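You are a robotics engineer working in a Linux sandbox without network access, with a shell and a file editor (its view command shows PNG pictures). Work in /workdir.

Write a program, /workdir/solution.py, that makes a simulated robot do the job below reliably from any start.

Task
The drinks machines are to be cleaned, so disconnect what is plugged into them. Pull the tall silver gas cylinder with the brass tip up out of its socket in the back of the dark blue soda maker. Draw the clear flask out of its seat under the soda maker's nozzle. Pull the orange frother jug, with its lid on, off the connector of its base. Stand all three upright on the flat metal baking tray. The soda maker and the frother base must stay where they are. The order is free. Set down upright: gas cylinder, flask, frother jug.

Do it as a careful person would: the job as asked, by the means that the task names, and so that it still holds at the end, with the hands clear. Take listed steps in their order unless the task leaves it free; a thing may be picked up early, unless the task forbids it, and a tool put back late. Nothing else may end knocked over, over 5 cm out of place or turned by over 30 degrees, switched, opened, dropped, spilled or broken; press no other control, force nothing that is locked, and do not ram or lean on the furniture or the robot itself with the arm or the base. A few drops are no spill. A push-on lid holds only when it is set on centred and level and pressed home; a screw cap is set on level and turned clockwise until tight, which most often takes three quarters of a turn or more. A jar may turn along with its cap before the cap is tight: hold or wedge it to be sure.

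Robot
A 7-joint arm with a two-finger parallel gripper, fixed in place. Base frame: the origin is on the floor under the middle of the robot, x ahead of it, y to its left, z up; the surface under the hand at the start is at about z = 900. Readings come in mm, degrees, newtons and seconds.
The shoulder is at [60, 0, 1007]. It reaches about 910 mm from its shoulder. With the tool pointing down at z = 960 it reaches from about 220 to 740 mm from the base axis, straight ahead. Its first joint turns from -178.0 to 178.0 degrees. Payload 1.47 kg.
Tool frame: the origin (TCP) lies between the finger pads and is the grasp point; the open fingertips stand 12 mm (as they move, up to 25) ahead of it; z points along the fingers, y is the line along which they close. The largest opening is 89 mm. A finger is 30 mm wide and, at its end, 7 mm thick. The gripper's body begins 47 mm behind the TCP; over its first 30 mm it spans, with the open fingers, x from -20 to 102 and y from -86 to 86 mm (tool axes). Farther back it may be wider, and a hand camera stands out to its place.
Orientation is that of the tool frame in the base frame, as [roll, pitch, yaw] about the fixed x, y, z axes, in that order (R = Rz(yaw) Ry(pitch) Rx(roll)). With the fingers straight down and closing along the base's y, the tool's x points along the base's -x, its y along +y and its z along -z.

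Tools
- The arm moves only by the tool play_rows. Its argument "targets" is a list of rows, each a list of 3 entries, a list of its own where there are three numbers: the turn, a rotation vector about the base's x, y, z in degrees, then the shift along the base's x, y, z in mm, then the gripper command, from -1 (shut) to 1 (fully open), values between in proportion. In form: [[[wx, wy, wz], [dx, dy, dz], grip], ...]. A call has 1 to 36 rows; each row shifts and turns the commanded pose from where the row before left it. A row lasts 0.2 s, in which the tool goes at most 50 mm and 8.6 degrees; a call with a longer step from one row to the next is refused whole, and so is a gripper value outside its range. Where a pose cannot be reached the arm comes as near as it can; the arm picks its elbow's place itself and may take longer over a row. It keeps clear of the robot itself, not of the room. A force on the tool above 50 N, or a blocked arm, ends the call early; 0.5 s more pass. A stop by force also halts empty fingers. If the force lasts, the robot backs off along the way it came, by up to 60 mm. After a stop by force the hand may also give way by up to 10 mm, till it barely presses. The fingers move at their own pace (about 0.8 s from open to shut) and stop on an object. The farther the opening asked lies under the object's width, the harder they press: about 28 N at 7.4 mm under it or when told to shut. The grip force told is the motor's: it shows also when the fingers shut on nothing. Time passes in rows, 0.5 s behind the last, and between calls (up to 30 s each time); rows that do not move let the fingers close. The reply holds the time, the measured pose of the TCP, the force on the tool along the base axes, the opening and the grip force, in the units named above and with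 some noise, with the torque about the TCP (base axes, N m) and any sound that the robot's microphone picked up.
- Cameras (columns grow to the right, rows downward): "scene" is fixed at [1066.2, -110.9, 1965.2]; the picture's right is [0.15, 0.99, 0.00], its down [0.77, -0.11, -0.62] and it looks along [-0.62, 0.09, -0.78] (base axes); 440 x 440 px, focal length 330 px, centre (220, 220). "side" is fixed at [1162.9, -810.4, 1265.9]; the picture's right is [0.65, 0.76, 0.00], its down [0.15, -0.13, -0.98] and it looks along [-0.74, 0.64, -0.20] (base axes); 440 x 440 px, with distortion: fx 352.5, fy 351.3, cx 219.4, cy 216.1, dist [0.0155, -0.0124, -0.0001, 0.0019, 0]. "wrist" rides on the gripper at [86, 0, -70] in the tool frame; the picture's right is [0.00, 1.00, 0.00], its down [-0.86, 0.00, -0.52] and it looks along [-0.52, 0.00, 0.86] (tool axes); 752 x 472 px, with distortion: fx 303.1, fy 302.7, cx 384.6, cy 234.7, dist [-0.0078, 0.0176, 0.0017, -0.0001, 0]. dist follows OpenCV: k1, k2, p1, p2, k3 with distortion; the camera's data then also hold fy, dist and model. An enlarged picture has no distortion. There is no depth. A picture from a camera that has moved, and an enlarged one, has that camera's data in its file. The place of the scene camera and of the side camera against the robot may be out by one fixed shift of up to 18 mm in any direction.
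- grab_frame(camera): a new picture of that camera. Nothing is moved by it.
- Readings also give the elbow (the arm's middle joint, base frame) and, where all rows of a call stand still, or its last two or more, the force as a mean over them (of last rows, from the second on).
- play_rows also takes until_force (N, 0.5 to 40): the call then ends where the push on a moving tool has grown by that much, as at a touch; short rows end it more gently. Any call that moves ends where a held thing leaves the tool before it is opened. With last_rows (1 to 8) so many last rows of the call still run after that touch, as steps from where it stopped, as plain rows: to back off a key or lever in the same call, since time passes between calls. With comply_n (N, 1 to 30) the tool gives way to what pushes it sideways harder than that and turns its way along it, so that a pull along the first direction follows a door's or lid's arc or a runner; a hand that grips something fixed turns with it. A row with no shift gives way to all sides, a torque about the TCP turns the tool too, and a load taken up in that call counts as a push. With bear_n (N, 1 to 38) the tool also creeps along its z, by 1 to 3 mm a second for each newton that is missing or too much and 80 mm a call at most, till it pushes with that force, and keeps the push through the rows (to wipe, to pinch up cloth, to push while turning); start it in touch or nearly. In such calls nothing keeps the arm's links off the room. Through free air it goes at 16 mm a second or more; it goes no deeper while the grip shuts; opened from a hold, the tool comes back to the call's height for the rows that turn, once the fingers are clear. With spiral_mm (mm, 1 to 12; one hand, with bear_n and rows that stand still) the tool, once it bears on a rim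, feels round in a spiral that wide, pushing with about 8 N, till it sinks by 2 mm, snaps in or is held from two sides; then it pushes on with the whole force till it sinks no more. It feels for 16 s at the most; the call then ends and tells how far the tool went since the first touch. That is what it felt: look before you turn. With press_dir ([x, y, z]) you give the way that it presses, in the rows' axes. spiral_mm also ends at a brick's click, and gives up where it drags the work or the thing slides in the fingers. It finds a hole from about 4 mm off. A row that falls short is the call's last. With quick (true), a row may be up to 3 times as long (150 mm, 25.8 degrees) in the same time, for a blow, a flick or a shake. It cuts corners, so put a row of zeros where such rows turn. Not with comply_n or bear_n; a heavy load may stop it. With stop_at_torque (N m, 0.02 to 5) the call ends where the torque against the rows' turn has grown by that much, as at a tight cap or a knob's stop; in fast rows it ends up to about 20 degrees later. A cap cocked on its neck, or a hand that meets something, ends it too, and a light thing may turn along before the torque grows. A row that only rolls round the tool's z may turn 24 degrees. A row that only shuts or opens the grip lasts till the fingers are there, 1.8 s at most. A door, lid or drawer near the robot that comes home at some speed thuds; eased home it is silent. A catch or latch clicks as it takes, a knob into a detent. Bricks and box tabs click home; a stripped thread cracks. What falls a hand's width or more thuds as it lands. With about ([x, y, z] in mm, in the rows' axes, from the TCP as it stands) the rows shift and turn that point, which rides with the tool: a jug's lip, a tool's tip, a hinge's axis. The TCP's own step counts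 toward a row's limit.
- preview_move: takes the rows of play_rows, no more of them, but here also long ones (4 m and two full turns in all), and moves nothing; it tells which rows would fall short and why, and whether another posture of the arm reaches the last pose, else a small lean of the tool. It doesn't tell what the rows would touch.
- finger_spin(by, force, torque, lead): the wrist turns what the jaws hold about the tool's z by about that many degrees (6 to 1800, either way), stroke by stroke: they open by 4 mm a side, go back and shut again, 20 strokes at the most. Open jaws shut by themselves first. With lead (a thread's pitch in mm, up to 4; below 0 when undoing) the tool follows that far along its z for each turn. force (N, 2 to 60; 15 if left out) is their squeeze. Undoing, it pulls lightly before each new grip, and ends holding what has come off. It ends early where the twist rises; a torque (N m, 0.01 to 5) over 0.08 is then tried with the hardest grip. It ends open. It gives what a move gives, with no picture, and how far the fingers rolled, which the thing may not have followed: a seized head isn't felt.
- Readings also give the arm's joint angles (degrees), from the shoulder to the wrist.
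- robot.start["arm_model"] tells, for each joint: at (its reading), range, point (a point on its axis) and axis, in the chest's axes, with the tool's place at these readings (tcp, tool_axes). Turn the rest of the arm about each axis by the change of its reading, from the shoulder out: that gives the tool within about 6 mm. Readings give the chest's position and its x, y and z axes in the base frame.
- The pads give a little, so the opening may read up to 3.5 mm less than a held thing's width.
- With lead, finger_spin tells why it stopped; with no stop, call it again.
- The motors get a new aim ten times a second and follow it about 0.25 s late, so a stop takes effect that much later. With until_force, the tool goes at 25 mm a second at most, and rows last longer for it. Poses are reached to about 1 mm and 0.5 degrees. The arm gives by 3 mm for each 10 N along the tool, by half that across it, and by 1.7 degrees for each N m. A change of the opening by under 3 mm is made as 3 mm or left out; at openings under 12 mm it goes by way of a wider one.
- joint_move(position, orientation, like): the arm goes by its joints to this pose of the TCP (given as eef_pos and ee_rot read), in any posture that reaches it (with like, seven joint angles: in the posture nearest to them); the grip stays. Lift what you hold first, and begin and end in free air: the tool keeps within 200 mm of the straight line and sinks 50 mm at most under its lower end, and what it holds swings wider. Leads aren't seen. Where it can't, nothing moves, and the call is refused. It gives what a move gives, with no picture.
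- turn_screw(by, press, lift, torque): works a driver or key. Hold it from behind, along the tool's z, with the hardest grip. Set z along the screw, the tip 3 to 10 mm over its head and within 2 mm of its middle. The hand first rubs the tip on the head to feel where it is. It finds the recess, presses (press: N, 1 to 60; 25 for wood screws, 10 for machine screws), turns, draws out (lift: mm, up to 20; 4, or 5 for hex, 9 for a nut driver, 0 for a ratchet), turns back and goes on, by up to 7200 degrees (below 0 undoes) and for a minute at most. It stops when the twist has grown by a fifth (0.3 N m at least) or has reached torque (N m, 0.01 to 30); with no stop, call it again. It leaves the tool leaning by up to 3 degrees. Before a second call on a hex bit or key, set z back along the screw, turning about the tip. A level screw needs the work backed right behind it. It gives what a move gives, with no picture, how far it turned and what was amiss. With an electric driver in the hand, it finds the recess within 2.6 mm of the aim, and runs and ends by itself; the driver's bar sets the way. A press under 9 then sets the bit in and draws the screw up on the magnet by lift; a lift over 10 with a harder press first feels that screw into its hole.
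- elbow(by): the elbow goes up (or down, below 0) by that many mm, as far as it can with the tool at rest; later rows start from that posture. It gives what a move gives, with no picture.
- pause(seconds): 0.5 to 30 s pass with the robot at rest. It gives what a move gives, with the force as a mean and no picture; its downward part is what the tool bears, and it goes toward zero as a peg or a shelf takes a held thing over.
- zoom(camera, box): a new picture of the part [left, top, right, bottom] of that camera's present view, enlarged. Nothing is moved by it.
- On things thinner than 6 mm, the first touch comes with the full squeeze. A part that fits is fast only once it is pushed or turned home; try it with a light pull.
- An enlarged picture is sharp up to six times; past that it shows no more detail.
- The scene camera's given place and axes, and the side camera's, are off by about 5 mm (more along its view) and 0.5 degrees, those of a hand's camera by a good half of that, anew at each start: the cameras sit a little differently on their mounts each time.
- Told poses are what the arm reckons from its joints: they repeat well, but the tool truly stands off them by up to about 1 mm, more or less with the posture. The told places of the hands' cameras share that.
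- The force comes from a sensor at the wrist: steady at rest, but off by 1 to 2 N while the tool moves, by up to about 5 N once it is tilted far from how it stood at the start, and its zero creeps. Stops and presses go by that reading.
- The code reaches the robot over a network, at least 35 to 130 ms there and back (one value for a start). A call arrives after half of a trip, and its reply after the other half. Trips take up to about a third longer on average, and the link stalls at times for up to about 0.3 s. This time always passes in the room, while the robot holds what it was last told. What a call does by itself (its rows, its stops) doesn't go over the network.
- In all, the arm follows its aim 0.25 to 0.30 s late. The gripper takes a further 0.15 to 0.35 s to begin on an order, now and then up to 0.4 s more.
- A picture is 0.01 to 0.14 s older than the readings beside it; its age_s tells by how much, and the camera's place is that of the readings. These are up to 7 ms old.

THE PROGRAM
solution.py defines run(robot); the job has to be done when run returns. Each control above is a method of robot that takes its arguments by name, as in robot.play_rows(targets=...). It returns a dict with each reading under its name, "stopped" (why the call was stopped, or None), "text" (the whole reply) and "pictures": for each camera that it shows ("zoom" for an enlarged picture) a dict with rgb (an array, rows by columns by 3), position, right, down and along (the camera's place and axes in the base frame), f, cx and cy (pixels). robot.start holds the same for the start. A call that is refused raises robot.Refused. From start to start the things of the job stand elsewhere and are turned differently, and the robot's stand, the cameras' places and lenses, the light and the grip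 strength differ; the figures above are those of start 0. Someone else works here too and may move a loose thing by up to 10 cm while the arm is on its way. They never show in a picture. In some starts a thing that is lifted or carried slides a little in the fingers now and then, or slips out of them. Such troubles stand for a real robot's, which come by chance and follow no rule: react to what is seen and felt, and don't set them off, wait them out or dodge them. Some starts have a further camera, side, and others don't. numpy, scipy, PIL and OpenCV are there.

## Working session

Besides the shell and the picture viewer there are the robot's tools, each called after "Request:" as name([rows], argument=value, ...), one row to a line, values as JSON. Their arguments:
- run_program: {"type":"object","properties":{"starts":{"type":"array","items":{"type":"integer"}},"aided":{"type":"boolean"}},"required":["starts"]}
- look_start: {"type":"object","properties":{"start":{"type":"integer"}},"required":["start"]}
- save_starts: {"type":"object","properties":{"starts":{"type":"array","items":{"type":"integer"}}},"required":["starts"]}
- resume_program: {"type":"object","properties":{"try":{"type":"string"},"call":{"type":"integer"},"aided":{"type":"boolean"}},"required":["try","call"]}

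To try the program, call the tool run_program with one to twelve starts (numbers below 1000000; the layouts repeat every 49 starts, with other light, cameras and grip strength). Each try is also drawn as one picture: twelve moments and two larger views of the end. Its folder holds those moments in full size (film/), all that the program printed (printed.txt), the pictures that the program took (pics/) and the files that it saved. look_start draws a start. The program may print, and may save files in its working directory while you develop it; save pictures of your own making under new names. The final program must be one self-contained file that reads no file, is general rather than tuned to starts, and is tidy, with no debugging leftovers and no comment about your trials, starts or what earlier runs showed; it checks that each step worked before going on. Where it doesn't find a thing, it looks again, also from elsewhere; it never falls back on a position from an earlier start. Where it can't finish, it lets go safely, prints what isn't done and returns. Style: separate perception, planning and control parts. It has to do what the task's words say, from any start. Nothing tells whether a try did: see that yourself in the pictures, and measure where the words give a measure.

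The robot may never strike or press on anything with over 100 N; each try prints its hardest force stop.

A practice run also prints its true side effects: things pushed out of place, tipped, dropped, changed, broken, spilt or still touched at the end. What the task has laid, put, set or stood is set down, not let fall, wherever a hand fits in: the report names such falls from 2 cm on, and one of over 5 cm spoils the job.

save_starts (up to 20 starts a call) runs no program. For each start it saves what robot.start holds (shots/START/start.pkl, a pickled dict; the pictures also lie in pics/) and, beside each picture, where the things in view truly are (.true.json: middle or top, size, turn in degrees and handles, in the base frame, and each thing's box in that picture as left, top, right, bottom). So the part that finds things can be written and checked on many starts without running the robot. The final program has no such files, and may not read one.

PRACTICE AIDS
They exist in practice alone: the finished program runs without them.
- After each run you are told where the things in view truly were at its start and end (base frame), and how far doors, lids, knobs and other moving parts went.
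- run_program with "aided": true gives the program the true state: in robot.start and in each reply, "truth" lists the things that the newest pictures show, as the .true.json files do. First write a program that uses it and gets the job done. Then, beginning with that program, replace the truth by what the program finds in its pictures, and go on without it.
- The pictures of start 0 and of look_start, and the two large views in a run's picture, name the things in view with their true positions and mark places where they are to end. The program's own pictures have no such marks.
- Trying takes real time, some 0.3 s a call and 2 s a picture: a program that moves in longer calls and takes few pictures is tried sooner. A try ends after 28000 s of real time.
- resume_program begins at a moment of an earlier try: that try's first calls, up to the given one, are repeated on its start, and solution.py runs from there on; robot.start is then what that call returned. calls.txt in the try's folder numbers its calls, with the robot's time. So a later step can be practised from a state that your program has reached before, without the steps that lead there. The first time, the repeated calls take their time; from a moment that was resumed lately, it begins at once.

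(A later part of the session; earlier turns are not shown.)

Request:
run_program(starts=[21,22,24,25,26,27,28,29,19,5,15,10], aided=true)

```text
start 21: the program ran to its end; ended at 523 s after 200 calls; force stops 0; side effects: none; picture: runs/021_start21/film.png
truly, at the start (base frame, mm): gas cylinder middle [325.0, 213.0, 1073.0], turned 169.0 degrees; baking tray middle [470.0, -408.0, 909.0], turned -90.0 degrees; soda flask middle [348.0, 334.0, 1028.0], turned 169.0 degrees; frother jug middle [460.0, 522.0, 987.0], turned 90.0 degrees; soda maker middle [338.0, 281.0, 1075.0], turned 169.0 degrees; milk frother base middle [477.0, 500.0, 915.0], turned 90.0 degrees; citrus press ram middle [450.0, -120.0, 1209.0], slid to -0.0 (shut 0.0, open 85.0); citrus press lever middle [372.0, -71.0, 1428.0], turned to -0.0 degrees (shut 0.0, open 105.0); soda maker head middle [348.0, 331.0, 1197.0], slid to 0.4 (shut 0.0, open 30.0); gas key middle [348.0, 334.0, 1228.0], slid to -0.0 (shut 0.0, open 3.0); lever citrus press middle [435.0, -120.0, 1095.0], turned 90.0 degrees; lettuce heart leaf middle [540.0, 85.0, 911.0], turned 90.0 degrees; salad plate middle [570.0, 85.0, 910.0], turned 90.0 degrees; lettuce heart leaf middle [600.0, 85.0, 912.0], turned 90.0 degrees; juice glass middle [630.0, -80.0, 945.0], turned 180.0 degrees
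truly, at the end (base frame, mm): gas cylinder middle [505.0, -375.0, 1056.0], turned 55.0 degrees; baking tray middle [469.0, -408.0, 909.0], turned -90.0 degrees; soda flask middle [407.0, -284.0, 1011.0], turned -119.0 degrees; frother jug middle [474.0, -519.0, 966.0], turned 20.0 degrees; soda maker middle [338.0, 281.0, 1075.0], turned 169.0 degrees; milk frother base middle [477.0, 500.0, 915.0], turned 90.0 degrees; frother lid middle [453.0, -525.0, 1037.0], turned 28.0 degrees; dinner fork middle [410.0, -657.0, 901.0], turned -89.0 degrees; citrus press ram middle [450.0, -120.0, 1209.0], slid to -0.0 (shut 0.0, open 85.0); lever citrus press middle [435.0, -120.0, 1095.0], turned 90.0 degrees
truly, parts that move: citrus press ram slides from 0 (shut) to 85 (open) mm: -0 at the start, -0 to -0 on the way, -0 at the end; citrus press lever turns from 0 (shut) to 105 (open) degrees: -0 at the start, -0 to -0 on the way, -0 at the end; soda maker head slides from 0 (shut) to 30 (open) mm: 0.4 at the start, 0.2 to 0.4 on the way, 0.2 at the end; gas key slides from 0 (shut) to 3 (open) mm: -0 at the start, -0 to -0 on the way, -0 at the end; frother key slides from 0 (shut) to 3 (open) mm: -0 at the start, -0 to -0 on the way, -0 at the end; spinner basket turns from 0 (shut) to 360 (open) degrees: 0 at the start, 0 to 0 on the way, 0 at the end; mill crank turns from 0 (shut) to 360 (open) degrees: -0 at the start, -0 to -0 on the way, -0 at the end; egg boiler switch turns from -8 (shut) to 8 (open) degrees: -8 at the start, -8 to -8 on the way, -8 at the end

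start 22: the program ran to its end; ended at 337 s after 120 calls; force stops 0; side effects: none; picture: runs/021_start22/film.png
truly, at the start (base frame, mm): gas cylinder middle [389.0, -4.0, 1073.0], turned -165.0 degrees; baking tray middle [470.0, -458.0, 909.0], turned -90.0 degrees; soda flask middle [370.0, 121.0, 1028.0], turned -173.0 degrees; frother jug middle [460.0, 472.0, 987.0], turned 90.0 degrees; soda maker middle [379.0, 64.0, 1075.0], turned -169.0 degrees; milk frother base middle [477.0, 450.0, 915.0], turned 90.0 degrees; citrus press lever middle [372.0, -122.0, 1428.0], turned to -0.0 degrees (shut 0.0, open 105.0); citrus press ram middle [450.0, -171.0, 1209.0], slid to -0.0 (shut 0.0, open 85.0); lever citrus press middle [435.0, -171.0, 1095.0], turned 90.0 degrees; gas key middle [369.0, 117.0, 1228.0], slid to -0.0 (shut 0.0, open 3.0); soda maker head middle [369.0, 114.0, 1197.0], slid to 0.2 (shut 0.0, open 30.0)
truly, at the end (base frame, mm): gas cylinder middle [470.0, -391.0, 1056.0], turned 144.0 degrees; baking tray middle [470.0, -458.0, 909.0], turned -90.0 degrees; soda flask middle [439.0, -549.0, 1011.0], turned -51.0 degrees; frother jug middle [460.0, 472.0, 987.0], turned 90.0 degrees; soda maker middle [379.0, 64.0, 1075.0], turned -169.0 degrees; milk frother base middle [477.0, 450.0, 915.0], turned 90.0 degrees; citrus press ram middle [450.0, -171.0, 1209.0], slid to -0.0 (shut 0.0, open 85.0); lever citrus press middle [435.0, -171.0, 1095.0], turned 90.0 degrees; citrus press lever middle [372.0, -122.0, 1428.0], turned to -0.0 degrees (shut 0.0, open 105.0); dinner fork middle [410.0, -707.0, 901.0], turned -89.0 degrees
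truly, parts that move: citrus press lever turns from 0 (shut) to 105 (open) degrees: -0 at the start, -0 to -0 on the way, -0 at the end; citrus press ram slides from 0 (shut) to 85 (open) mm: -0 at the start, -0 to -0 on the way, -0 at the end; gas key slides from 0 (shut) to 3 (open) mm: -0 at the start, -0 to -0 on the way, -0 at the end; soda maker head slides from 0 (shut) to 30 (open) mm: 0.2 at the start, 0.2 to 0.2 on the way, 0.2 at the end; frother key slides from 0 (shut) to 3 (open) mm: -0 at the start, -0 to -0 on the way, -0 at the end; spinner basket turns from 0 (shut) to 360 (open) degrees: 0 at the start, 0 to 0 on the way, 0 at the end; cutlery top drawer slides from 0 (shut) to 414 (open) mm: 0 at the start, 0 to 0 on the way, 0 at the end; spinner crank turns from 0 (shut) to 360 (open) degrees: 0 at the start, 0 to 0 on the way, 0 at the end

start 24: the program ran to its end; ended at 349 s after 141 calls; force stops 0; side effects: none; picture: runs/021_start24/film.png
truly, at the start (base frame, mm): gas cylinder middle [610.0, 323.0, 1073.0], turned -100.0 degrees; baking tray middle [570.0, -358.0, 909.0], turned -90.0 degrees; soda flask middle [489.0, 344.0, 1028.0], turned -100.0 degrees; frother jug middle [560.0, 572.0, 987.0], turned 90.0 degrees; soda maker middle [542.0, 335.0, 1075.0], turned -100.0 degrees; milk frother base middle [577.0, 550.0, 915.0], turned 90.0 degrees; citrus press lever middle [472.0, -21.0, 1428.0], turned to -0.0 degrees (shut 0.0, open 105.0); citrus press ram middle [550.0, -70.0, 1209.0], slid to -0.0 (shut 0.0, open 85.0); lever citrus press middle [535.0, -70.0, 1095.0], turned 90.0 degrees
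truly, at the end (base frame, mm): gas cylinder middle [499.0, -230.0, 1057.0], turned 175.0 degrees; baking tray middle [570.0, -358.0, 909.0], turned -90.0 degrees; soda flask middle [599.0, -331.0, 1011.0], turned -117.0 degrees; frother jug middle [525.0, -455.0, 966.0], turned 119.0 degrees; soda maker middle [542.0, 335.0, 1075.0], turned -100.0 degrees; milk frother base middle [577.0, 550.0, 915.0], turned 90.0 degrees; frother lid middle [534.0, -474.0, 1037.0], turned 127.0 degrees; dinner fork middle [510.0, -607.0, 901.0], turned -89.0 degrees; lever citrus press middle [535.0, -70.0, 1095.0], turned 90.0 degrees; citrus press ram middle [550.0, -70.0, 1209.0], slid to -0.0 (shut 0.0, open 85.0); dinner plate middle [550.0, -750.0, 910.0], turned 180.0 degrees
truly, parts that move: citrus press lever turns from 0 (shut) to 105 (open) degrees: -0 at the start, -0 to -0 on the way, -0 at the end; citrus press ram slides from 0 (shut) to 85 (open) mm: -0 at the start, -0 to -0 on the way, -0 at the end; gas key slides from 0 (shut) to 3 (open) mm: -0 at the start, -0 to -0 on the way, -0 at the end; soda maker head slides from 0 (shut) to 30 (open) mm: 0.4 at the start, 0.3 to 0.4 on the way, 0.3 at the end; frother key slides from 0 (shut) to 3 (open) mm: -0 at the start, -0 to -0 on the way, -0 at the end; egg boiler switch turns from -8 (shut) to 8 (open) degrees: -8 at the start, -8 to -8 on the way, -8 at the end; spinner basket turns from 0 (shut) to 360 (open) degrees: 0 at the start, 0 to 0 on the way, 0 at the end; spinner crank turns from 0 (shut) to 360 (open) degrees: 0 at the start, 0 to 0 on the way, 0 at the end

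start 25: the program ran to its end; ended at 343 s after 142 calls; force stops 0; side effects: none; picture: runs/021_start25/film.png
truly, at the start (base frame, mm): gas cylinder middle [397.0, 35.0, 1073.0], turned 162.0 degrees; baking tray middle [520.0, -458.0, 909.0], turned -90.0 degrees; soda flask middle [434.0, 154.0, 1028.0], turned 162.0 degrees; frother jug middle [510.0, 472.0, 987.0], turned 90.0 degrees; soda maker middle [418.0, 102.0, 1075.0], turned 162.0 degrees; milk frother base middle [527.0, 450.0, 915.0], turned 90.0 degrees; gas key middle [434.0, 154.0, 1228.0], slid to -0.0 (shut 0.0, open 3.0); soda maker head middle [433.0, 151.0, 1197.0], slid to 0.3 (shut 0.0, open 30.0); citrus press lever middle [422.0, -121.0, 1428.0], turned to -0.0 degrees (shut 0.0, open 105.0); citrus press ram middle [500.0, -170.0, 1209.0], slid to -0.0 (shut 0.0, open 85.0); lever citrus press middle [485.0, -170.0, 1095.0], turned 90.0 degrees; lettuce heart leaf middle [590.0, 35.0, 911.0], turned 90.0 degrees; frother lid middle [510.0, 450.0, 1057.0], turned 90.0 degrees; salad plate middle [620.0, 35.0, 910.0], turned 90.0 degrees; lettuce heart leaf middle [650.0, 35.0, 912.0], turned 90.0 degrees
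truly, at the end (base frame, mm): gas cylinder middle [454.0, -326.0, 1057.0], turned 110.0 degrees; baking tray middle [519.0, -458.0, 909.0], turned -90.0 degrees; soda flask middle [521.0, -395.0, 1011.0], turned 176.0 degrees; frother jug middle [495.0, -549.0, 966.0], turned 81.0 degrees; soda maker middle [418.0, 102.0, 1075.0], turned 162.0 degrees; milk frother base middle [527.0, 450.0, 915.0], turned 90.0 degrees; frother lid middle [491.0, -570.0, 1037.0], turned 90.0 degrees; lever citrus press middle [485.0, -170.0, 1095.0], turned 90.0 degrees; citrus press ram middle [500.0, -170.0, 1209.0], slid to -0.0 (shut 0.0, open 85.0); citrus press lever middle [422.0, -121.0, 1428.0], turned to -0.0 degrees (shut 0.0, open 105.0); dinner fork middle [460.0, -707.0, 901.0], turned -89.0 degrees; juice glass middle [690.0, -240.0, 945.0], turned 180.0 degrees
truly, parts that move: gas key slides from 0 (shut) to 3 (open) mm: -0 at the start, -0 to -0 on the way, -0 at the end; soda maker head slides from 0 (shut) to 30 (open) mm: 0.3 at the start, 0.2 to 0.3 on the way, 0.2 at the end; citrus press lever turns from 0 (shut) to 105 (open) degrees: -0 at the start, -0 to -0 on the way, -0 at the end; citrus press ram slides from 0 (shut) to 85 (open) mm: -0 at the start, -0 to -0 on the way, -0 at the end; egg boiler switch turns from -8 (shut) to 8 (open) degrees: -8 at the start, -8 to -8 on the way, -8 at the end; frother key slides from 0 (shut) to 3 (open) mm: -0 at the start, -0 to -0 on the way, -0 at the end; cutlery top drawer slides from 0 (shut) to 414 (open) mm: 0 at the start, 0 to 0 on the way, 0 at the end

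start 26: the program ran to its end; ended at 362 s after 136 calls; force stops 0; side effects: none; picture: runs/021_start26/film.png
truly, at the start (base frame, mm): gas cylinder middle [394.0, 298.0, 1073.0], turned 10.0 degrees; baking tray middle [520.0, -408.0, 909.0], turned -90.0 degrees; soda flask middle [415.0, 177.0, 1028.0], turned 10.0 degrees; frother jug middle [510.0, 522.0, 987.0], turned 90.0 degrees; soda maker middle [406.0, 230.0, 1075.0], turned 10.0 degrees; milk frother base middle [527.0, 500.0, 915.0], turned 90.0 degrees; citrus press ram middle [500.0, -120.0, 1209.0], slid to -0.0 (shut 0.0, open 85.0); lever citrus press middle [485.0, -120.0, 1095.0], turned 90.0 degrees; citrus press lever middle [422.0, -71.0, 1428.0], turned to -0.0 degrees (shut 0.0, open 105.0)
truly, at the end (base frame, mm): gas cylinder middle [471.0, -279.0, 1057.0], turned 63.0 degrees; baking tray middle [519.0, -408.0, 909.0], turned -90.0 degrees; soda flask middle [552.0, -347.0, 1011.0], turned -46.0 degrees; frother jug middle [478.0, -504.0, 966.0], turned 125.0 degrees; soda maker middle [406.0, 230.0, 1075.0], turned 10.0 degrees; milk frother base middle [527.0, 500.0, 915.0], turned 90.0 degrees; frother lid middle [491.0, -523.0, 1037.0], turned 128.0 degrees; dinner fork middle [460.0, -657.0, 901.0], turned -89.0 degrees; lever citrus press middle [485.0, -120.0, 1095.0], turned 90.0 degrees; citrus press ram middle [500.0, -120.0, 1209.0], slid to -0.0 (shut 0.0, open 85.0); dinner plate middle [500.0, -800.0, 910.0], turned 180.0 degrees
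truly, parts that move: citrus press ram slides from 0 (shut) to 85 (open) mm: -0 at the start, -0 to -0 on the way, -0 at the end; citrus press lever turns from 0 (shut) to 105 (open) degrees: -0 at the start, -0 to -0 on the way, -0 at the end; gas key slides from 0 (shut) to 3 (open) mm: -0 at the start, -0 to -0 on the way, -0 at the end; soda maker head slides from 0 (shut) to 30 (open) mm: 0.4 at the start, 0.3 to 0.4 on the way, 0.3 at the end; egg boiler switch turns from -8 (shut) to 8 (open) degrees: -8 at the start, -8 to -8 on the way, -8 at the end; frother key slides from 0 (shut) to 3 (open) mm: -0 at the start, -0 to -0 on the way, -0 at the end; cutlery top drawer slides from 0 (shut) to 414 (open) mm: 0 at the start, 0 to 0 on the way, 0 at the end

start 27: the program ran to its end; ended at 367 s after 146 calls; force stops 0; side effects: none; picture: runs/021_start27/film.png
truly, at the start (base frame, mm): gas cylinder middle [331.0, 121.0, 1073.0], turned 179.0 degrees; baking tray middle [470.0, -458.0, 909.0], turned -90.0 degrees; soda flask middle [334.0, 244.0, 1028.0], turned 179.0 degrees; frother jug middle [460.0, 472.0, 987.0], turned 90.0 degrees; soda maker middle [333.0, 190.0, 1075.0], turned 179.0 degrees; milk frother base middle [477.0, 450.0, 915.0], turned 90.0 degrees; gas key middle [334.0, 244.0, 1228.0], slid to -0.0 (shut 0.0, open 3.0); soda maker head middle [334.0, 241.0, 1197.0], slid to 0.3 (shut 0.0, open 30.0); citrus press lever middle [372.0, -121.0, 1428.0], turned to -0.0 degrees (shut 0.0, open 105.0); citrus press ram middle [450.0, -170.0, 1209.0], slid to -0.0 (shut 0.0, open 85.0); frother lid middle [460.0, 450.0, 1057.0], turned 90.0 degrees; lever citrus press middle [435.0, -170.0, 1095.0],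 turned 90.0 degrees; lettuce heart leaf middle [540.0, 35.0, 911.0], turned 90.0 degrees; salad plate middle [570.0, 35.0, 910.0], turned 90.0 degrees; lettuce heart leaf middle [600.0, 35.0, 912.0], turned 90.0 degrees
truly, at the end (base frame, mm): gas cylinder middle [400.0, -328.0, 1056.0], turned 128.0 degrees; baking tray middle [470.0, -457.0, 909.0], turned -90.0 degrees; soda flask middle [439.0, -426.0, 1011.0], turned 169.0 degrees; frother jug middle [458.0, -559.0, 966.0], turned 49.0 degrees; soda maker middle [333.0, 190.0, 1075.0], turned 179.0 degrees; milk frother base middle [477.0, 450.0, 915.0], turned 90.0 degrees; lever citrus press middle [435.0, -170.0, 1095.0], turned 90.0 degrees; frother lid middle [443.0, -576.0, 1037.0], turned 49.0 degrees; citrus press ram middle [450.0, -170.0, 1209.0], slid to -0.0 (shut 0.0, open 85.0); dinner fork middle [410.0, -707.0, 901.0], turned -89.0 degrees; juice glass middle [640.0, -240.0, 945.0], turned 180.0 degrees
truly, parts that move: gas key slides from 0 (shut) to 3 (open) mm: -0 at the start, -0 to -0 on the way, -0 at the end; soda maker head slides from 0 (shut) to 30 (open) mm: 0.3 at the start, 0.2 to 0.3 on the way, 0.2 at the end; citrus press lever turns from 0 (shut) to 105 (open) degrees: -0 at the start, -0 to -0 on the way, -0 at the end; citrus press ram slides from 0 (shut) to 85 (open) mm: -0 at the start, -0 to -0 on the way, -0 at the end; frother key slides from 0 (shut) to 3 (open) mm: -0 at the start, -0 to -0 on the way, -0 at the end; egg boiler switch turns from -8 (shut) to 8 (open) degrees: -8 at the start, -8 to -8 on the way, -8 at the end; cutlery top drawer slides from 0 (shut) to 414 (open) mm: 0 at the start, 0 to 0 on the way, 0 at the end

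start 28: the program ran to its end; ended at 473 s after 171 calls; force stops 0; side effects: none; picture: runs/021_start28/film.png
truly, at the start (base frame, mm): gas cylinder middle [423.0, 334.0, 1073.0], turned -95.0 degrees; baking tray middle [470.0, -358.0, 909.0], turned -90.0 degrees; soda flask middle [300.0, 344.0, 1028.0], turned -95.0 degrees; frother jug middle [460.0, 572.0, 987.0], turned 90.0 degrees; soda maker middle [354.0, 340.0, 1075.0], turned -95.0 degrees; milk frother base middle [477.0, 550.0, 915.0], turned 90.0 degrees; citrus press lever middle [372.0, -21.0, 1428.0], turned to -0.0 degrees (shut 0.0, open 105.0); citrus press ram middle [450.0, -70.0, 1209.0], slid to -0.0 (shut 0.0, open 85.0); lever citrus press middle [435.0, -70.0, 1095.0], turned 90.0 degrees; gas key middle [300.0, 344.0, 1228.0], slid to -0.0 (shut 0.0, open 3.0); soda maker head middle [303.0, 344.0, 1197.0], slid to 0.4 (shut 0.0, open 30.0); lettuce heart leaf middle [540.0, 135.0, 911.0], turned 90.0 degrees; salad plate middle [570.0, 135.0, 910.0], turned 90.0 degrees
truly, at the end (base frame, mm): gas cylinder middle [400.0, -228.0, 1056.0], turned 125.0 degrees; baking tray middle [470.0, -358.0, 909.0], turned -90.0 degrees; soda flask middle [470.0, -328.0, 1011.0], turned -95.0 degrees; frother jug middle [477.0, -453.0, 966.0], turned 69.0 degrees; soda maker middle [354.0, 340.0, 1075.0], turned -95.0 degrees; milk frother base middle [477.0, 550.0, 915.0], turned 90.0 degrees; frother lid middle [469.0, -473.0, 1037.0], turned 69.0 degrees; lever citrus press middle [435.0, -70.0, 1095.0], turned 90.0 degrees; citrus press ram middle [450.0, -70.0, 1209.0], slid to -0.0 (shut 0.0, open 85.0); citrus press lever middle [372.0, -21.0, 1428.0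], turned to -0.0 degrees (shut 0.0, open 105.0)
truly, parts that move: citrus press lever turns from 0 (shut) to 105 (open) degrees: -0 at the start, -0 to -0 on the way, -0 at the end; citrus press ram slides from 0 (shut) to 85 (open) mm: -0 at the start, -0 to -0 on the way, -0 at the end; gas key slides from 0 (shut) to 3 (open) mm: -0 at the start, -0 to -0 on the way, -0 at the end; soda maker head slides from 0 (shut) to 30 (open) mm: 0.4 at the start, 0.3 to 0.4 on the way, 0.3 at the end; frother key slides from 0 (shut) to 3 (open) mm: -0 at the start, -0 to -0 on the way, -0 at the end; spinner basket turns from 0 (shut) to 360 (open) degrees: 0 at the start, 0 to 0 on the way, 0 at the end; egg boiler switch turns from -8 (shut) to 8 (open) degrees: -8 at the start, -8 to -8 on the way, -8 at the end; mill crank turns from 0 (shut) to 360 (open) degrees: -0 at the start, -0 to -0 on the way, -0 at the end

start 29: the program ran to its end; ended at 464 s after 161 calls; force stops 0; side effects: none; picture: runs/021_start29/film.png
truly, at the start (base frame, mm): gas cylinder middle [350.0, 252.0, 1073.0], turned 99.0 degrees; baking tray middle [470.0, -408.0, 909.0], turned -90.0 degrees; soda flask middle [471.0, 271.0, 1028.0], turned 99.0 degrees; frother jug middle [460.0, 522.0, 987.0], turned 90.0 degrees; soda maker middle [418.0, 263.0, 1075.0], turned 99.0 degrees; milk frother base middle [477.0, 500.0, 915.0], turned 90.0 degrees; citrus press ram middle [450.0, -120.0, 1209.0], slid to -0.0 (shut 0.0, open 85.0); lever citrus press middle [435.0, -120.0, 1095.0], turned 90.0 degrees; citrus press lever middle [372.0, -71.0, 1428.0], turned to -0.0 degrees (shut 0.0, open 105.0); soda maker head middle [468.0, 271.0, 1197.0],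 slid to 0.4 (shut 0.0, open 30.0); gas key middle [471.0, 271.0, 1228.0], slid to -0.0 (shut 0.0, open 3.0); lettuce heart leaf middle [540.0, 85.0, 911.0], turned 90.0 degrees; salad plate middle [570.0, 85.0, 910.0], turned 90.0 degrees; juice glass middle [630.0, -80.0, 945.0], turned 180.0 degrees; lettuce heart leaf middle [600.0, 85.0, 912.0], turned 90.0 degrees
truly, at the end (base frame, mm): gas cylinder middle [399.0, -277.0, 1056.0], turned 139.0 degrees; baking tray middle [470.0, -408.0, 909.0], turned -90.0 degrees; soda flask middle [471.0, -347.0, 1011.0], turned -21.0 degrees; frother jug middle [478.0, -501.0, 966.0], turned 80.0 degrees; soda maker middle [418.0, 263.0, 1075.0], turned 99.0 degrees; milk frother base middle [477.0, 500.0, 915.0], turned 90.0 degrees; frother lid middle [474.0, -523.0, 1037.0], turned 80.0 degrees; citrus press ram middle [450.0, -120.0, 1209.0], slid to -0.0 (shut 0.0, open 85.0); lever citrus press middle [435.0, -120.0, 1095.0], turned 90.0 degrees; dinner fork middle [410.0, -657.0, 901.0], turned -89.0 degrees; citrus press lever middle [372.0, -71.0, 1428.0], turned to -0.0 degrees (shut 0.0, open 105.0)
truly, parts that move: citrus press ram slides from 0 (shut) to 85 (open) mm: -0 at the start, -0 to -0 on the way, -0 at the end; citrus press lever turns from 0 (shut) to 105 (open) degrees: -0 at the start, -0 to -0 on the way, -0 at the end; soda maker head slides from 0 (shut) to 30 (open) mm: 0.4 at the start, 0.3 to 0.4 on the way, 0.3 at the end; gas key slides from 0 (shut) to 3 (open) mm: -0 at the start, -0 to -0 on the way, -0 at the end; frother key slides from 0 (shut) to 3 (open) mm: -0 at the start, -0 to -0 on the way, -0 at the end; mill crank turns from 0 (shut) to 360 (open) degrees: -0 at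 the start, -0 to -0 on the way, -0 at the end; spinner basket turns from 0 (shut) to 360 (open) degrees: 0 at the start, 0 to 0 on the way, 0 at the end; egg boiler switch turns from -8 (shut) to 8 (open) degrees: -8 at the start, -8 to -8 on the way, -8 at the end

start 19: the program ran to its end; ended at 453 s after 164 calls; force stops 0; side effects: none; picture: runs/021_start19/film.png
truly, at the start (base frame, mm): gas cylinder middle [369.0, 190.0, 1073.0], turned -151.0 degrees; baking tray middle [470.0, -408.0, 909.0], turned -90.0 degrees; soda flask middle [309.0, 297.0, 1028.0], turned -151.0 degrees; frother jug middle [460.0, 522.0, 987.0], turned 90.0 degrees; soda maker middle [336.0, 250.0, 1075.0], turned -151.0 degrees; milk frother base middle [477.0, 500.0, 915.0], turned 90.0 degrees; citrus press ram middle [450.0, -120.0, 1209.0], slid to -0.0 (shut 0.0, open 85.0); lever citrus press middle [435.0, -120.0, 1095.0], turned 90.0 degrees; citrus press lever middle [372.0, -71.0, 1428.0], turned to -0.0 degrees (shut 0.0, open 105.0)
truly, at the end (base frame, mm): gas cylinder middle [408.0, -274.0, 1057.0], turned 87.0 degrees; baking tray middle [469.0, -408.0, 909.0], turned -90.0 degrees; soda flask middle [471.0, -377.0, 1011.0], turned -160.0 degrees; frother jug middle [430.0, -506.0, 966.0], turned 128.0 degrees; soda maker middle [336.0, 250.0, 1075.0], turned -151.0 degrees; milk frother base middle [477.0, 500.0, 915.0], turned 90.0 degrees; frother lid middle [443.0, -525.0, 1037.0], turned 136.0 degrees; lever citrus press middle [435.0, -120.0, 1095.0], turned 90.0 degrees; citrus press ram middle [450.0, -120.0, 1209.0], slid to -0.0 (shut 0.0, open 85.0); dinner fork middle [410.0, -657.0, 901.0], turned -89.0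 degrees; juice glass middle [640.0, -190.0, 945.0], turned 180.0 degrees; dinner plate middle [450.0, -800.0, 910.0], turned 180.0 degrees
truly, parts that move: citrus press ram slides from 0 (shut) to 85 (open) mm: -0 at the start, -0 to -0 on the way, -0 at the end; citrus press lever turns from 0 (shut) to 105 (open) degrees: -0 at the start, -0 to -0 on the way, -0 at the end; gas key slides from 0 (shut) to 3 (open) mm: -0 at the start, -0 to -0 on the way, -0 at the end; soda maker head slides from 0 (shut) to 30 (open) mm: 0.4 at the start, 0.3 to 0.4 on the way, 0.3 at the end; spinner basket turns from 0 (shut) to 360 (open) degrees: 0 at the start, 0 to 0 on the way, 0 at the end; frother key slides from 0 (shut) to 3 (open) mm: -0 at the start, -0 to -0 on the way, -0 at the end; mill crank turns from 0 (shut) to 360 (open) degrees: -0 at the start, -0 to -0 on the way, -0 at the end; egg boiler switch turns from -8 (shut) to 8 (open) degrees: -8 at the start, -8 to -8 on the way, -8 at the end

start 5: the program ran to its end; ended at 337 s after 133 calls; force stops 0; side effects: none; picture: runs/021_start5/film.png
truly, at the start (base frame, mm): gas cylinder middle [537.0, 356.0, 1073.0], turned -84.0 degrees; baking tray middle [570.0, -408.0, 909.0], turned -90.0 degrees; soda flask middle [414.0, 342.0, 1028.0], turned -84.0 degrees; frother jug middle [560.0, 522.0, 987.0], turned 90.0 degrees; soda maker middle [468.0, 348.0, 1075.0], turned -84.0 degrees; milk frother base middle [577.0, 500.0, 915.0], turned 90.0 degrees; citrus press lever middle [472.0, -71.0, 1428.0], turned to -0.0 degrees (shut 0.0, open 105.0); citrus press ram middle [550.0, -120.0, 1209.0], slid to -0.0 (shut 0.0, open 85.0); gas key middle [414.0, 342.0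, 1228.0], slid to -0.0 (shut 0.0, open 3.0); lever citrus press middle [535.0, -120.0, 1095.0], turned 90.0 degrees; soda maker head middle [418.0, 342.0, 1197.0], slid to 0.4 (shut 0.0, open 30.0); lettuce heart leaf middle [640.0, 85.0, 911.0], turned 90.0 degrees
truly, at the end (base frame, mm): gas cylinder middle [497.0, -278.0, 1056.0], turned 167.0 degrees; baking tray middle [570.0, -408.0, 909.0], turned -90.0 degrees; soda flask middle [543.0, -353.0, 1011.0], turned -146.0 degrees; frother jug middle [542.0, -502.0, 966.0], turned 93.0 degrees; soda maker middle [468.0, 348.0, 1075.0], turned -84.0 degrees; milk frother base middle [577.0, 500.0, 915.0], turned 90.0 degrees; frother lid middle [542.0, -524.0, 1037.0], turned 103.0 degrees; lever citrus press middle [535.0, -120.0, 1095.0], turned 90.0 degrees; citrus press ram middle [550.0, -120.0, 1209.0], slid to -0.0 (shut 0.0, open 85.0); dinner fork middle [510.0, -657.0, 901.0], turned -89.0 degrees
truly, parts that move: citrus press lever turns from 0 (shut) to 105 (open) degrees: -0 at the start, -0 to -0 on the way, -0 at the end; citrus press ram slides from 0 (shut) to 85 (open) mm: -0 at the start, -0 to -0 on the way, -0 at the end; gas key slides from 0 (shut) to 3 (open) mm: -0 at the start, -0 to -0 on the way, -0 at the end; soda maker head slides from 0 (shut) to 30 (open) mm: 0.4 at the start, 0.2 to 0.4 on the way, 0.2 at the end; frother key slides from 0 (shut) to 3 (open) mm: -0 at the start, -0 to -0 on the way, -0 at the end; egg boiler switch turns from -8 (shut) to 8 (open) degrees: -8 at the start, -8 to -8 on the way, -8 at the end; cutlery top drawer slides from 0 (shut) to 414 (open) mm: 0 at the start, 0 to 0 on the way, 0 at the end; spinner basket turns from 0 (shut) to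 360 (open) degrees: 0 at the start, 0 to 0 on the way, 0 at the end

start 15: the program ran to its end; ended at 355 s after 152 calls; force stops 0; side effects: none; picture: runs/021_start15/film.png
truly, at the start (base frame, mm): gas cylinder middle [398.0, 177.0, 1073.0], turned -168.0 degrees; baking tray middle [470.0, -358.0, 909.0], turned -90.0 degrees; soda flask middle [372.0, 297.0, 1028.0], turned -168.0 degrees; frother jug middle [460.0, 572.0, 987.0], turned 90.0 degrees; soda maker middle [383.0, 244.0, 1075.0], turned -168.0 degrees; milk frother base middle [477.0, 550.0, 915.0], turned 90.0 degrees; citrus press ram middle [450.0, -70.0, 1209.0], slid to -0.0 (shut 0.0, open 85.0); lever citrus press middle [435.0, -70.0, 1095.0], turned 90.0 degrees; citrus press lever middle [372.0, -21.0, 1428.0], turned to -0.0 degrees (shut 0.0, open 105.0); soda maker head middle [372.0, 294.0, 1197.0], slid to 0.4 (shut 0.0, open 30.0); gas key middle [372.0, 297.0, 1228.0], slid to -0.0 (shut 0.0, open 3.0); lettuce heart leaf middle [540.0, 135.0, 911.0], turned 90.0 degrees; salad plate middle [570.0, 135.0, 910.0], turned 90.0 degrees; lettuce heart leaf middle [600.0, 135.0, 912.0], turned 90.0 degrees; juice glass middle [630.0, -30.0, 945.0], turned 180.0 degrees
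truly, at the end (base frame, mm): gas cylinder middle [405.0, -223.0, 1057.0], turned 177.0 degrees; baking tray middle [470.0, -358.0, 909.0], turned -90.0 degrees; soda flask middle [472.0, -296.0, 1011.0], turned 173.0 degrees; frother jug middle [453.0, -450.0, 966.0], turned 61.0 degrees; soda maker middle [383.0, 244.0, 1075.0], turned -168.0 degrees; milk frother base middle [477.0, 550.0, 915.0], turned 90.0 degrees; frother lid middle [442.0, -470.0, 1037.0], turned 69.0 degrees; citrus press ram middle [450.0, -70.0, 1209.0], slid to -0.0 (shut 0.0, open 85.0); lever citrus press middle [435.0, -70.0, 1095.0], turned 90.0 degrees; citrus press lever middle [372.0, -21.0, 1428.0], turned to -0.0 degrees (shut 0.0, open 105.0); dinner fork middle [410.0, -607.0, 901.0], turned -89.0 degrees
truly, parts that move: citrus press ram slides from 0 (shut) to 85 (open) mm: -0 at the start, -0 to -0 on the way, -0 at the end; citrus press lever turns from 0 (shut) to 105 (open) degrees: -0 at the start, -0 to -0 on the way, -0 at the end; soda maker head slides from 0 (shut) to 30 (open) mm: 0.4 at the start, 0.3 to 0.4 on the way, 0.3 at the end; gas key slides from 0 (shut) to 3 (open) mm: -0 at the start, -0 to -0 on the way, -0 at the end; frother key slides from 0 (shut) to 3 (open) mm: -0 at the start, -0 to -0 on the way, -0 at the end; egg boiler switch turns from -8 (shut) to 8 (open) degrees: -8 at the start, -8 to -8 on the way, -8 at the end; cutlery top drawer slides from 0 (shut) to 414 (open) mm: 0 at the start, 0 to 0 on the way, 0 at the end

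start 10: the program ran to its end; ended at 321 s after 132 calls; force stops 0; side effects: none; picture: runs/021_start10/film.png
truly, at the start (base frame, mm): gas cylinder middle [500.0, 376.0, 1073.0], turned 64.0 degrees; baking tray middle [570.0, -358.0, 909.0], turned -90.0 degrees; soda flask middle [611.0, 323.0, 1028.0], turned 64.0 degrees; frother jug middle [560.0, 572.0, 987.0], turned 90.0 degrees; soda maker middle [562.0, 346.0, 1075.0], turned 64.0 degrees; milk frother base middle [577.0, 550.0, 915.0], turned 90.0 degrees; soda maker head middle [608.0, 324.0, 1197.0], slid to 0.4 (shut 0.0, open 30.0); gas key middle [611.0, 323.0, 1228.0], slid to -0.0 (shut 0.0, open 3.0); frother lid middle [560.0, 550.0, 1057.0], turned 90.0 degrees; citrus press ram middle [550.0, -70.0, 1209.0], slid to -0.0 (shut 0.0, open 85.0); lever citrus press middle [535.0, -70.0, 1095.0], turned 90.0 degrees; citrus press lever middle [472.0, -21.0, 1428.0], turned to -0.0 degrees (shut 0.0, open 105.0); lettuce heart leaf middle [640.0, 135.0, 911.0], turned 90.0 degrees; salad plate middle [670.0, 135.0, 910.0], turned 90.0 degrees; lettuce heart leaf middle [700.0, 135.0, 912.0], turned 90.0 degrees
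truly, at the end (base frame, mm): gas cylinder middle [500.0, -228.0, 1056.0], turned 64.0 degrees; baking tray middle [569.0, -358.0, 909.0], turned -90.0 degrees; soda flask middle [572.0, -329.0, 1011.0], turned -67.0 degrees; frother jug middle [529.0, -458.0, 966.0], turned 130.0 degrees; soda maker middle [562.0, 346.0, 1075.0], turned 64.0 degrees; milk frother base middle [577.0, 550.0, 915.0], turned 90.0 degrees; citrus press ram middle [550.0, -70.0, 1209.0], slid to -0.0 (shut 0.0, open 85.0); lever citrus press middle [535.0, -70.0, 1095.0], turned 90.0 degrees; citrus press lever middle [472.0, -21.0, 1428.0], turned to -0.0 degrees (shut 0.0, open 105.0); frother lid middle [544.0, -475.0, 1037.0], turned 129.0 degrees
truly, parts that move: soda maker head slides from 0 (shut) to 30 (open) mm: 0.4 at the start, 0.3 to 0.4 on the way, 0.3 at the end; gas key slides from 0 (shut) to 3 (open) mm: -0 at the start, -0 to -0 on the way, -0 at the end; citrus press ram slides from 0 (shut) to 85 (open) mm: -0 at the start, -0 to -0 on the way, -0 at the end; citrus press lever turns from 0 (shut) to 105 (open) degrees: -0 at the start, -0 to -0 on the way, -0 at the end; frother key slides from 0 (shut) to 3 (open) mm: -0 at the start, -0 to -0 on the way, -0 at the end; egg boiler switch turns from -8 (shut) to 8 (open) degrees: -8 at the start, -8 to -8 on the way, -8 at the end; mill crank turns from 0 (shut) to 360 (open) degrees: -0 at the start, -0 to -0 on the way, -0 at the end; cutlery top drawer slides from 0 (shut) to 414 (open) mm: 0 at the start, 0 to 0 on the way, 0 at the end
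```

```bash
cd /workdir && grep -v "see " runs/021_start22/printed.txt | cut -c1-260 | head -120; cat dev/sum.sh
```

```text
  FIND tray True Thing(name='tray', x=np.float64(482.0), y=np.float64(-434.0), yaw=np.float64(179.39999999999998), foot=np.float64(900.0), seated=())
  FIND citrus press True Thing(name='citrus press', x=np.float64(444.0), y=np.float64(-164.0), yaw=np.float64(360.59999999999997), foot=np.float64(900.0), seated=())
  FIND soda maker True Thing(name='soda maker', x=np.float64(374.0), y=np.float64(120.0), yaw=np.float64(98.2), foot=np.float64(900.0), seated=('flask', 'gas cylinder'))
  FIND frother base True Thing(name='frother base', x=np.float64(466.0), y=np.float64(454.0), yaw=np.float64(88.60000000000001), foot=np.float64(900.0), seated=('frother jug',))
== inspect tray [66s]
  PLAN 62 goals m  0s
 #1 rows10 [ 126 -241 -169] [  0 -19   1]  t19.3 [363.1, -457.1, 1124.7] F [-0.2, 0.2, -0.1] T [-0.05, -0.03, 0.0] w 88.9 0.0  
== inspect frother base [99s]
  PLAN 49 goals mmmmm  24s
 #4 rows25 [ -9 -62 519] [  57 -120  -59]  t32.0 [353.5, -518.8, 1644.5] F [-0.4, 0.8, 0.6] T [0.12, 0.08, -0.02] w 88.9 0.1  
 #5 rows8 [-77 216  76] [  4 -13   3]  t34.3 [276.9, -302.2, 1719.4] F [-0.5, 1.2, 0.7] T [0.16, 0.08, -0.02] w 88.9 0.1  
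Setback: the planned way is no longer free.
== inspect frother base [144s]
  PLAN 42 goals mmmm  9s
 #6 rows2 [11 10 -8] [ 6 -2  2]  t37.5 [287.3, -292.9, 1712.2] F [-0.6, 1.5, 0.6] T [0.17, 0.07, -0.02] w 88.9 0.1  
 #7 rows15 [ 20 147 115] [-57  34 -53]  t41.1 [306.7, -146.9, 1827.0] F [-0.9, 1.2, 0.8] T [0.19, 0.16, -0.03] w 88.9 0.0  
 #8 rows19 [ 258  422 -365] [-58  84  37]  t45.6 [565.0, 275.4, 1460.9] F [0.1, 0.2, 0.2] T [-0.05, 0.02, -0.03] w 88.9 0.0  
 #9 rows10 [-138   34 -203] [-30  48   3]  t48.2 [427.1, 309.3, 1258.6] F [0.1, -0.3, -0.1] T [0.05, 0.01, 0.0] w 88.9 0.1  
== inspect frother base [186s]
  PLAN 36 goals m  4s
 #12 rows5 [-21  77 -55] [ -4   2 -24]  t52.5 [405.0, 387.6, 1203.8] F [0.3, 0.1, -0.3] T [-0.01, 0.04, 0.01] w 88.9 0.0  
== inspect frother base [207s]
  PLAN 33 goals m  1s
 #15 rows9 [ 74 -87 -50] [20 -6 45]  t56.8 [479.8, 298.9, 1155.1] F [-0.3, 0.1, -0.2] T [-0.01, -0.04, -0.01] w 88.9 0.1  
== look_around [224s]
  PLAN 16 goals m  1s
 #18 rows23 [-124  -60  166] [-36 -80  97]  t64.0 [356.1, 239.6, 1320.8] F [-0.3, -0.1, 0.5] T [-0.02, 0.02, 0.0] w 88.9 0.1  
  FIND frother base True Thing(name='frother base', x=np.float64(458.0), y=np.float64(450.0), yaw=np.float64(87.39999999999999), foot=np.float64(900.0), seated=('frother jug',))
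== fetch flask [284s]
  PLAN 16 goals memmem [ 371.  120. 1021.] az-134 p14 o88.5 c93 8s
  PLAN 44 goals mmmm [ 437. -548. 1004.] az-14 p14 o88.5 c22 5s
  PLAN 15 goals mememememe [ 371.  120. 1021.] az-134 p10 o88.5 c81 4s
  PLAN 23 goals None None 4s
  PLAN 14 goals mmmmmm [ 366.  120. 1021.] az-44 p10 o88.5 c81 10s
  PLAN 29 goals None None 3s
  CHOSEN ('[ 371.  120. 1021.] az-134 p14 o88.5 c93', 545, '[ 437. -548. 1004.] az-14 p14 o88.5 c22', 377) 65s
 #24 rows3 [0 0 0] [0 0 0]  t97.0 [356.2, 239.6, 1320.6] F [-0.3, 0.0, 0.5] T [-0.02, 0.01, -0.02] w 88.9 0.1  
 #25 rows15 [-12 -70 -63] [  1  44 -70]  t100.6 [343.8, 168.8, 1258.0] F [-0.3, 0.1, 0.1] T [-0.02, -0.05, 0.0] w 88.9 0.1  
 #26 elbow 27.12605437271883 t101.9 [343.7, 169.2, 1257.8] F [-0.2, 0.1, 0.2] T [-0.01, -0.03, 0.0] w 88.9 0.0  
   DEV 26mm part1.0 dq [-5, -2, -3, -1, 4, 4, -4] q0 [-118.1, -73.7, 7.8, 78.1, 68.9, 159.4, -8.9] mv [0.0, 0.0, 0.0, 0.0, 0.0, 0.0, 27.1]
 #27 rows7 [117 -51 100] [-35  -7   7]  t104.0 [461.8, 118.0, 1357.6] F [0.0, 0.3, 0.3] T [-0.01, 0.0, -0.01] w 88.9 0.0  
 #28 rows11 [  50  158 -165] [ 19 -33 -44]  t106.8 [511.0, 276.9, 1191.8] F [0.3, 0.1, 0.3] T [0.0, 0.03, -0.02] w 88.9 0.0  
 #29 elbow 85.60358474428898 t108.6 [510.9, 276.7, 1192.0] F [0.0, 0.2, 0.1] T [-0.02, 0.0, 0.0] w 88.9 0.0  
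 #30 rows12 [-112 -129  -79] [-32  25 -54]  t111.7 [398.8, 147.0, 1113.2] F [0.3, 0.6, 0.1] T [-0.02, 0.0, 0.06] w 88.9 0.1  
 #33 rows7 [  0   1 -83] [0 0 0]  t116.5 [398.8, 148.3, 1030.1] F [0.0, 0.9, -0.1] T [-0.06, 0.0, 0.1] w 88.9 0.0  
 #36 rows11 [-27 -28  -9] [0 0 0]  t120.1 [371.9, 120.8, 1021.7] F [0.1, 0.8, -0.7] T [-0.08, 0.06, 0.09] w 88.9 0.1  
== grip [451s]
 #39 pause  t122.0 [371.9, 120.7, 1021.7] F [-0.1, 0.7, -0.4] T [-0.07, 0.03, 0.09] w 88.9 0.0  
 #40 rows3 [0 0 0] [0 0 0]  t123.8 [371.9, 120.8, 1021.8] F [0.0, 0.5, -0.4] T [-0.05, 0.08, 0.08] w 75.9 27.6  
 #41 rows4 [ 0 -1 14] [0 0 0]  t125.2 [370.8, 119.8, 1035.6] F [-0.1, 0.9, -1.4] T [-0.04, 0.0, 0.1] w 75.9 28.0  
 #42 pause  t126.2 [370.9, 119.8, 1035.3] F [-0.2, 0.9, -1.3] T [-0.03, -0.02, 0.11] w 75.9 28.0  
 #43 rows11 [96 13  1] [ 0  0 24]  t130.9 [468.2, 132.2, 1036.1] F [-0.2, 0.7, -1.4] T [-0.05, 0.0, 0.07] w 75.9 28.0  
 #44 rows10 [ 14 -12 121] [ 0  0 -6]  t133.5 [481.8, 120.6, 1157.2] F [-0.2, 0.6, -1.4] T [-0.04, -0.01, 0.07] w 75.9 27.7  
== deliver [492s]
 #45 rows20 [196  64 164] [  0   0 112]  t138.4 [678.1, 183.2, 1322.2] F [-0.6, 0.1, -0.4] T [0.0, 0.1, 0.0] w 75.9 27.7  
 #46 rows16 [-197 -338  301] [  0   0 -14]  t142.2 [481.4, -154.6, 1622.9] F [-0.5, 0.5, -0.2] T [0.02, 0.12, -0.05] w 75.9 28.0  
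 #47 rows13 [-125 -380 -121] [  0   0 -37]  t145.5 [356.1, -534.9, 1502.2] F [-0.2, 0.5, -0.7] T [0.05, 0.04, -0.02] w 75.9 28.4  
 #48 rows9 [  81  -14 -272] [ 0  0 41]  t147.9 [437.2, -548.2, 1230.2] F [-0.7, 0.4, -0.2] T [0.02, 0.14, -0.04] w 75.9 27.5  
   HELD [ 2. -0.  7.] tilt 0 yaw -37
 #51 rows12 [   0    0 -151] [0 0 0]  t155.4 [438.1, -548.2, 1079.5] F [-0.5, 0.2, -0.2] T [0.02, 0.13, -0.01] w 75.9 28.0  
   HELD [ 2. -0.  5.] tilt 0 yaw -37
== lower [569s]
 #54 pause  t157.2 [437.9, -548.3, 1079.2] F [-0.5, 0.1, -0.3] T [0.03, 0.12, 0.01] w 75.9 28.1  
 #55 rows33 [  0   0 -83] [0 0 0]  t163.5 [437.6, -548.6, 1005.4] F [-0.2, 0.2, 1.1] T [0.04, 0.06, -0.03] w 75.9 27.5 STOP stopped in row 29: the force on the tool changed by as much as was asked; the commanded pose now lies on the r 
 #56 rows2 [ 0  0 -1] [0 0 0]  t164.4 [437.6, -548.6, 1005.4] F [-0.2, 0.2, 1.0] T [0.05, 0.05, -0.02] w 75.9 27.4  
 #57 pause  t165.5 [437.6, -548.6, 1005.4] F [-0.2, 0.3, 1.0] T [0.05, 0.05, -0.03] w 75.9 27.5  
 #58 rows2 [ 0  0 -1] [0 0 0]  t166.5 [437.5, -548.7, 1005.4] F [-0.5, 0.3, 3.4] T [0.1, 0.04, -0.02] w 75.9 27.7  
 #59 pause  t167.5 [437.4, -548.7, 1005.4] F [-0.5, 0.2, 3.5] T [0.09, 0.03, -0.02] w 75.9 27.4  
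   HELD [2. 0. 7.] tilt 0 yaw -37
 #62 rows3 [0 0 0] [0 0 0]  t169.7 [437.3, -548.3, 1003.8] F [-0.3, 0.5, 0.8] T [0.01, 0.1, -0.05] w 88.4 0.1  
 #63 rows4 [-38   9  12] [0 0 0]  t171.9 [399.9, -538.8, 1015.6] F [-0.3, 0.3, 1.0] T [0.02, 0.12, -0.03] w 88.4 0.0  
 #64 rows3 [-17   0  23] [0 0 0]  t173.6 [382.9, -538.8, 1039.1] F [-0.5, 0.1, 1.0] T [0.03, 0.12, 0.01] w 88.4 0.0  
== fetch gas cylinder [624s]
  PLAN 13 goals mmemm [ 386.  -10. 1072.] az51 p10dn o70 c165 10s
  PLAN 32 goals mm [ 465. -421. 1055.] az-19 p10dn o70 c47 3s
  PLAN 11 goals mmem [ 386.  -10. 1070.] az51 p-0 o70 c126 22s
  PLAN 26 goals mm [ 464. -391. 1053.] az1 p-0 o70 c59 7s
  PLAN 9 goals memememem [ 386.  -10. 1070.] az51 p-0dn o70 c158 13s
  PLAN 35 goals mm [ 499. -390. 1053.] az-9 p-0dn o70 c54 7s
  CHOSEN ('[ 386.  -10. 1070.] az51 p-0 o70 c126', 496, '[ 464. -391. 1053.] az1 p-0 o70 c59', 213) 94s
 #67 rows3 [0 0 0] [0 0 0]  t205.2 [383.2, -538.7, 1038.8] F [-0.5, 0.0, 1.1] T [0.04, 0.14, 0.02] w 70.5 0.1  
 #68 rows12 [-153   -2  176] [-38  38  39]  t208.3 [230.4, -540.6, 1214.7] F [-0.3, 0.2, 0.8] T [-0.02, 0.04, -0.01] w 70.5 0.0  
 #69 rows16 [-264  -19    6] [  4  47 -76]  t212.2 [-34.4, -559.6, 1220.8] F [-0.1, 0.1, -0.1] T [-0.03, 0.01, 0.01] w 70.5 0.0  
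 #70 elbow -21.45876306209037 t213.5 [-33.7, -559.6, 1220.8] F [-0.3, 0.0, -0.2] T [-0.01, -0.03, 0.02] w 70.5 0.0  
 #71 rows23 [340 535 -81] [  42 -107   63]  t218.8 [305.7, -24.4, 1139.5] F [-0.9, 0.6, 1.2] T [-0.13, 0.12, -0.16] w 70.5 0.1  
 #74 rows7 [ 55 -17 -70] [0 0 2]  t224.0 [361.2, -41.9, 1070.0] F [-1.1, 0.6, 1.1] T [-0.13, 0.12, -0.17] w 70.5 0.1  
 #77 rows11 [25 31  0] [0 0 0]  t227.7 [385.5, -10.5, 1069.8] F [-1.0, 0.4, 0.9] T [-0.1, 0.09, -0.15] w 70.5 0.1  
== grip [816s]
 #80 pause  t229.6 [385.5, -10.5, 1069.9] F [-1.0, 0.4, 0.9] T [-0.1, 0.1, -0.14] w 70.5 0.1  
 #81 rows3 [0 0 0] [0 0 0]  t231.7 [385.1, -10.1, 1070.0] F [-1.8, 0.7, 0.9] T [-0.29, 0.05, -0.18] w 59.5 27.3  
 #82 rows17 [ 1  0 62] [0 0 0]  t235.7 [386.6, -10.0, 1131.4] F [-0.8, 0.3, -8.3] T [-0.17, 0.16, -0.12] w 59.5 27.6  
 #83 pause  t236.7 [386.6, -9.9, 1131.2] F [-0.9, 0.4, -8.3] T [-0.17, 0.16, -0.12] w 59.5 27.2  
 #84 rows3 [-20 -20   1] [0 0 1]  t238.4 [366.7, -30.4, 1132.6] F [-0.5, 0.2, -8.4] T [-0.14, 0.14, -0.09] w 59.5 27.8  
 #85 rows12 [-87 -21 119] [ 0  0 -6]  t241.4 [279.4, -52.5, 1251.1] F [-1.1, 0.5, -8.4] T [-0.14, 0.16, -0.17] w 59.5 27.8  
== deliver [850s]
 #86 rows7 [ -31 -198   38] [  0   0 -24]  t243.6 [248.5, -250.5, 1288.3] F [-0.8, 0.6, -8.2] T [-0.09, 0.22, -0.12] w 59.5 27.2  
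 #87 rows8 [ 215 -141  -36] [  0   0 -21]  t246.6 [464.2, -392.1, 1253.2] F [-0.5, 0.6, -8.1] T [-0.01, 0.26, -0.09] w 59.5 28.2  
   HELD [ 7. -0.  3.] tilt 0 yaw 143
 #90 rows6 [  0   1 -75] [0 0 0]  t251.0 [462.7, -390.8, 1178.4] F [-0.7, 0.7, -8.3] T [0.0, 0.23, -0.1] w 59.5 27.9  
   HELD [ 7. -0.  3.] tilt 0 yaw 143
== lower [882s]
 #93 pause  t252.8 [462.9, -390.9, 1177.6] F [-0.5, 0.6, -8.2] T [-0.01, 0.24, -0.08] w 59.5 27.7  
 #94 rows26 [  0   0 -66] [0 0 0]  t258.6 [462.9, -390.6, 1111.8] F [-0.5, 0.3, -7.8] T [-0.01, 0.29, -0.02] w 59.5 27.6  
 #95 rows26 [  0   0 -66] [0 0 0]  t263.2 [462.9, -391.0, 1054.2] F [-0.8, 0.8, -5.0] T [-0.03, 0.2, -0.06] w 59.5 27.9 STOP stopped in row 20: the force on the tool changed by as much as was asked; the commanded pose now lies on the r 
 #96 rows2 [ 0  0 -1] [0 0 0]  t264.2 [462.9, -391.0, 1054.2] F [-0.7, 0.9, -4.6] T [-0.04, 0.2, -0.07] w 59.5 27.5  
 #97 pause  t265.2 [462.9, -391.0, 1054.2] F [-0.8, 0.8, -4.6] T [-0.05, 0.19, -0.06] w 59.5 27.5  
 #98 rows2 [ 0  0 -1] [0 0 0]  t266.2 [462.8, -390.9, 1054.2] F [-1.1, 1.5, -1.2] T [-0.04, 0.2, -0.07] w 59.5 28.2  
 #99 pause  t267.2 [462.7, -390.8, 1054.2] F [-1.1, 1.5, 0.1] T [-0.07, 0.16, -0.06] w 59.5 27.5  
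 #100 rows2 [ 0  0 -1] [0 0 0]  t268.2 [462.7, -390.7, 1054.1] F [-1.1, 2.1, 3.3] T [-0.08, 0.16, -0.06] w 59.5 27.8  
 #101 pause  t269.3 [462.7, -390.7, 1054.1] F [-1.0, 2.0, 3.5] T [-0.1, 0.18, -0.06] w 59.5 27.8  
   HELD [ 7. -0.  3.] tilt 0 yaw 143
 #104 rows3 [0 0 0] [0 0 0]  t273.0 [463.6, -390.2, 1052.9] F [-0.5, 0.7, 1.2] T [0.0, 0.19, -0.1] w 70.5 0.1  
 #105 rows4 [-41  -1   1] [0 0 0]  t275.2 [423.2, -391.4, 1052.2] F [-0.8, 0.7, 0.7] T [0.0, 0.1, -0.1] w 70.5 0.0  
 #106 rows3 [-22  -6  28] [0 0 0]  t277.2 [400.7, -397.0, 1080.2] F [-0.8, 0.7, 1.0] T [-0.01, 0.15, -0.1] w 70.5 0.0  
== inspect frother base [955s]
  PLAN 33 goals emmem  4s
 #109 elbow 21.8117973383304 t283.6 [400.7, -396.9, 1080.0] F [-0.8, 0.5, 1.0] T [0.0, 0.15, -0.09] w 70.5 0.2  
 #110 rows19 [-171  271  282] [-43 -60  79]  t288.1 [229.5, -126.3, 1361.1] F [-0.6, 0.7, 0.4] T [-0.06, 0.01, -0.09] w 70.5 0.0  
 #111 rows14 [-111  210   49] [-63  36  23]  t291.5 [119.2, 83.6, 1409.7] F [-0.5, 0.1, 0.1] T [-0.02, -0.05, -0.02] w 70.5 0.2  
 #112 elbow -10.532896320499393 t292.7 [119.3, 83.4, 1409.7] F [-0.6, 0.5, -0.1] T [-0.04, -0.03, 0.0] w 70.5 0.1  
#!/bin/bash
for d in /workdir/runs/$1_start*; do echo "######## $d"; grep -E "^== (put|look|inspect|fetch)|Setback|CHOSEN None|END|All three|Not done|Not found|TRUTH|MOVED|MISSING|Trace|Error|DEV|FIND.*False|heard|sound" $d/printed.txt | cut -c1-${2:-150} | sed 's/ *$//; s/== inspect /i:/; s/== fetch /F:/; s/ \[[0-9]*s\]//' | tr '\n' ';' ; echo; grep -E "HELD|== grip" $d/printed.txt | grep -A1 grip | grep HELD | cut -c8-40 | tr '\n' ';'; echo; done
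```

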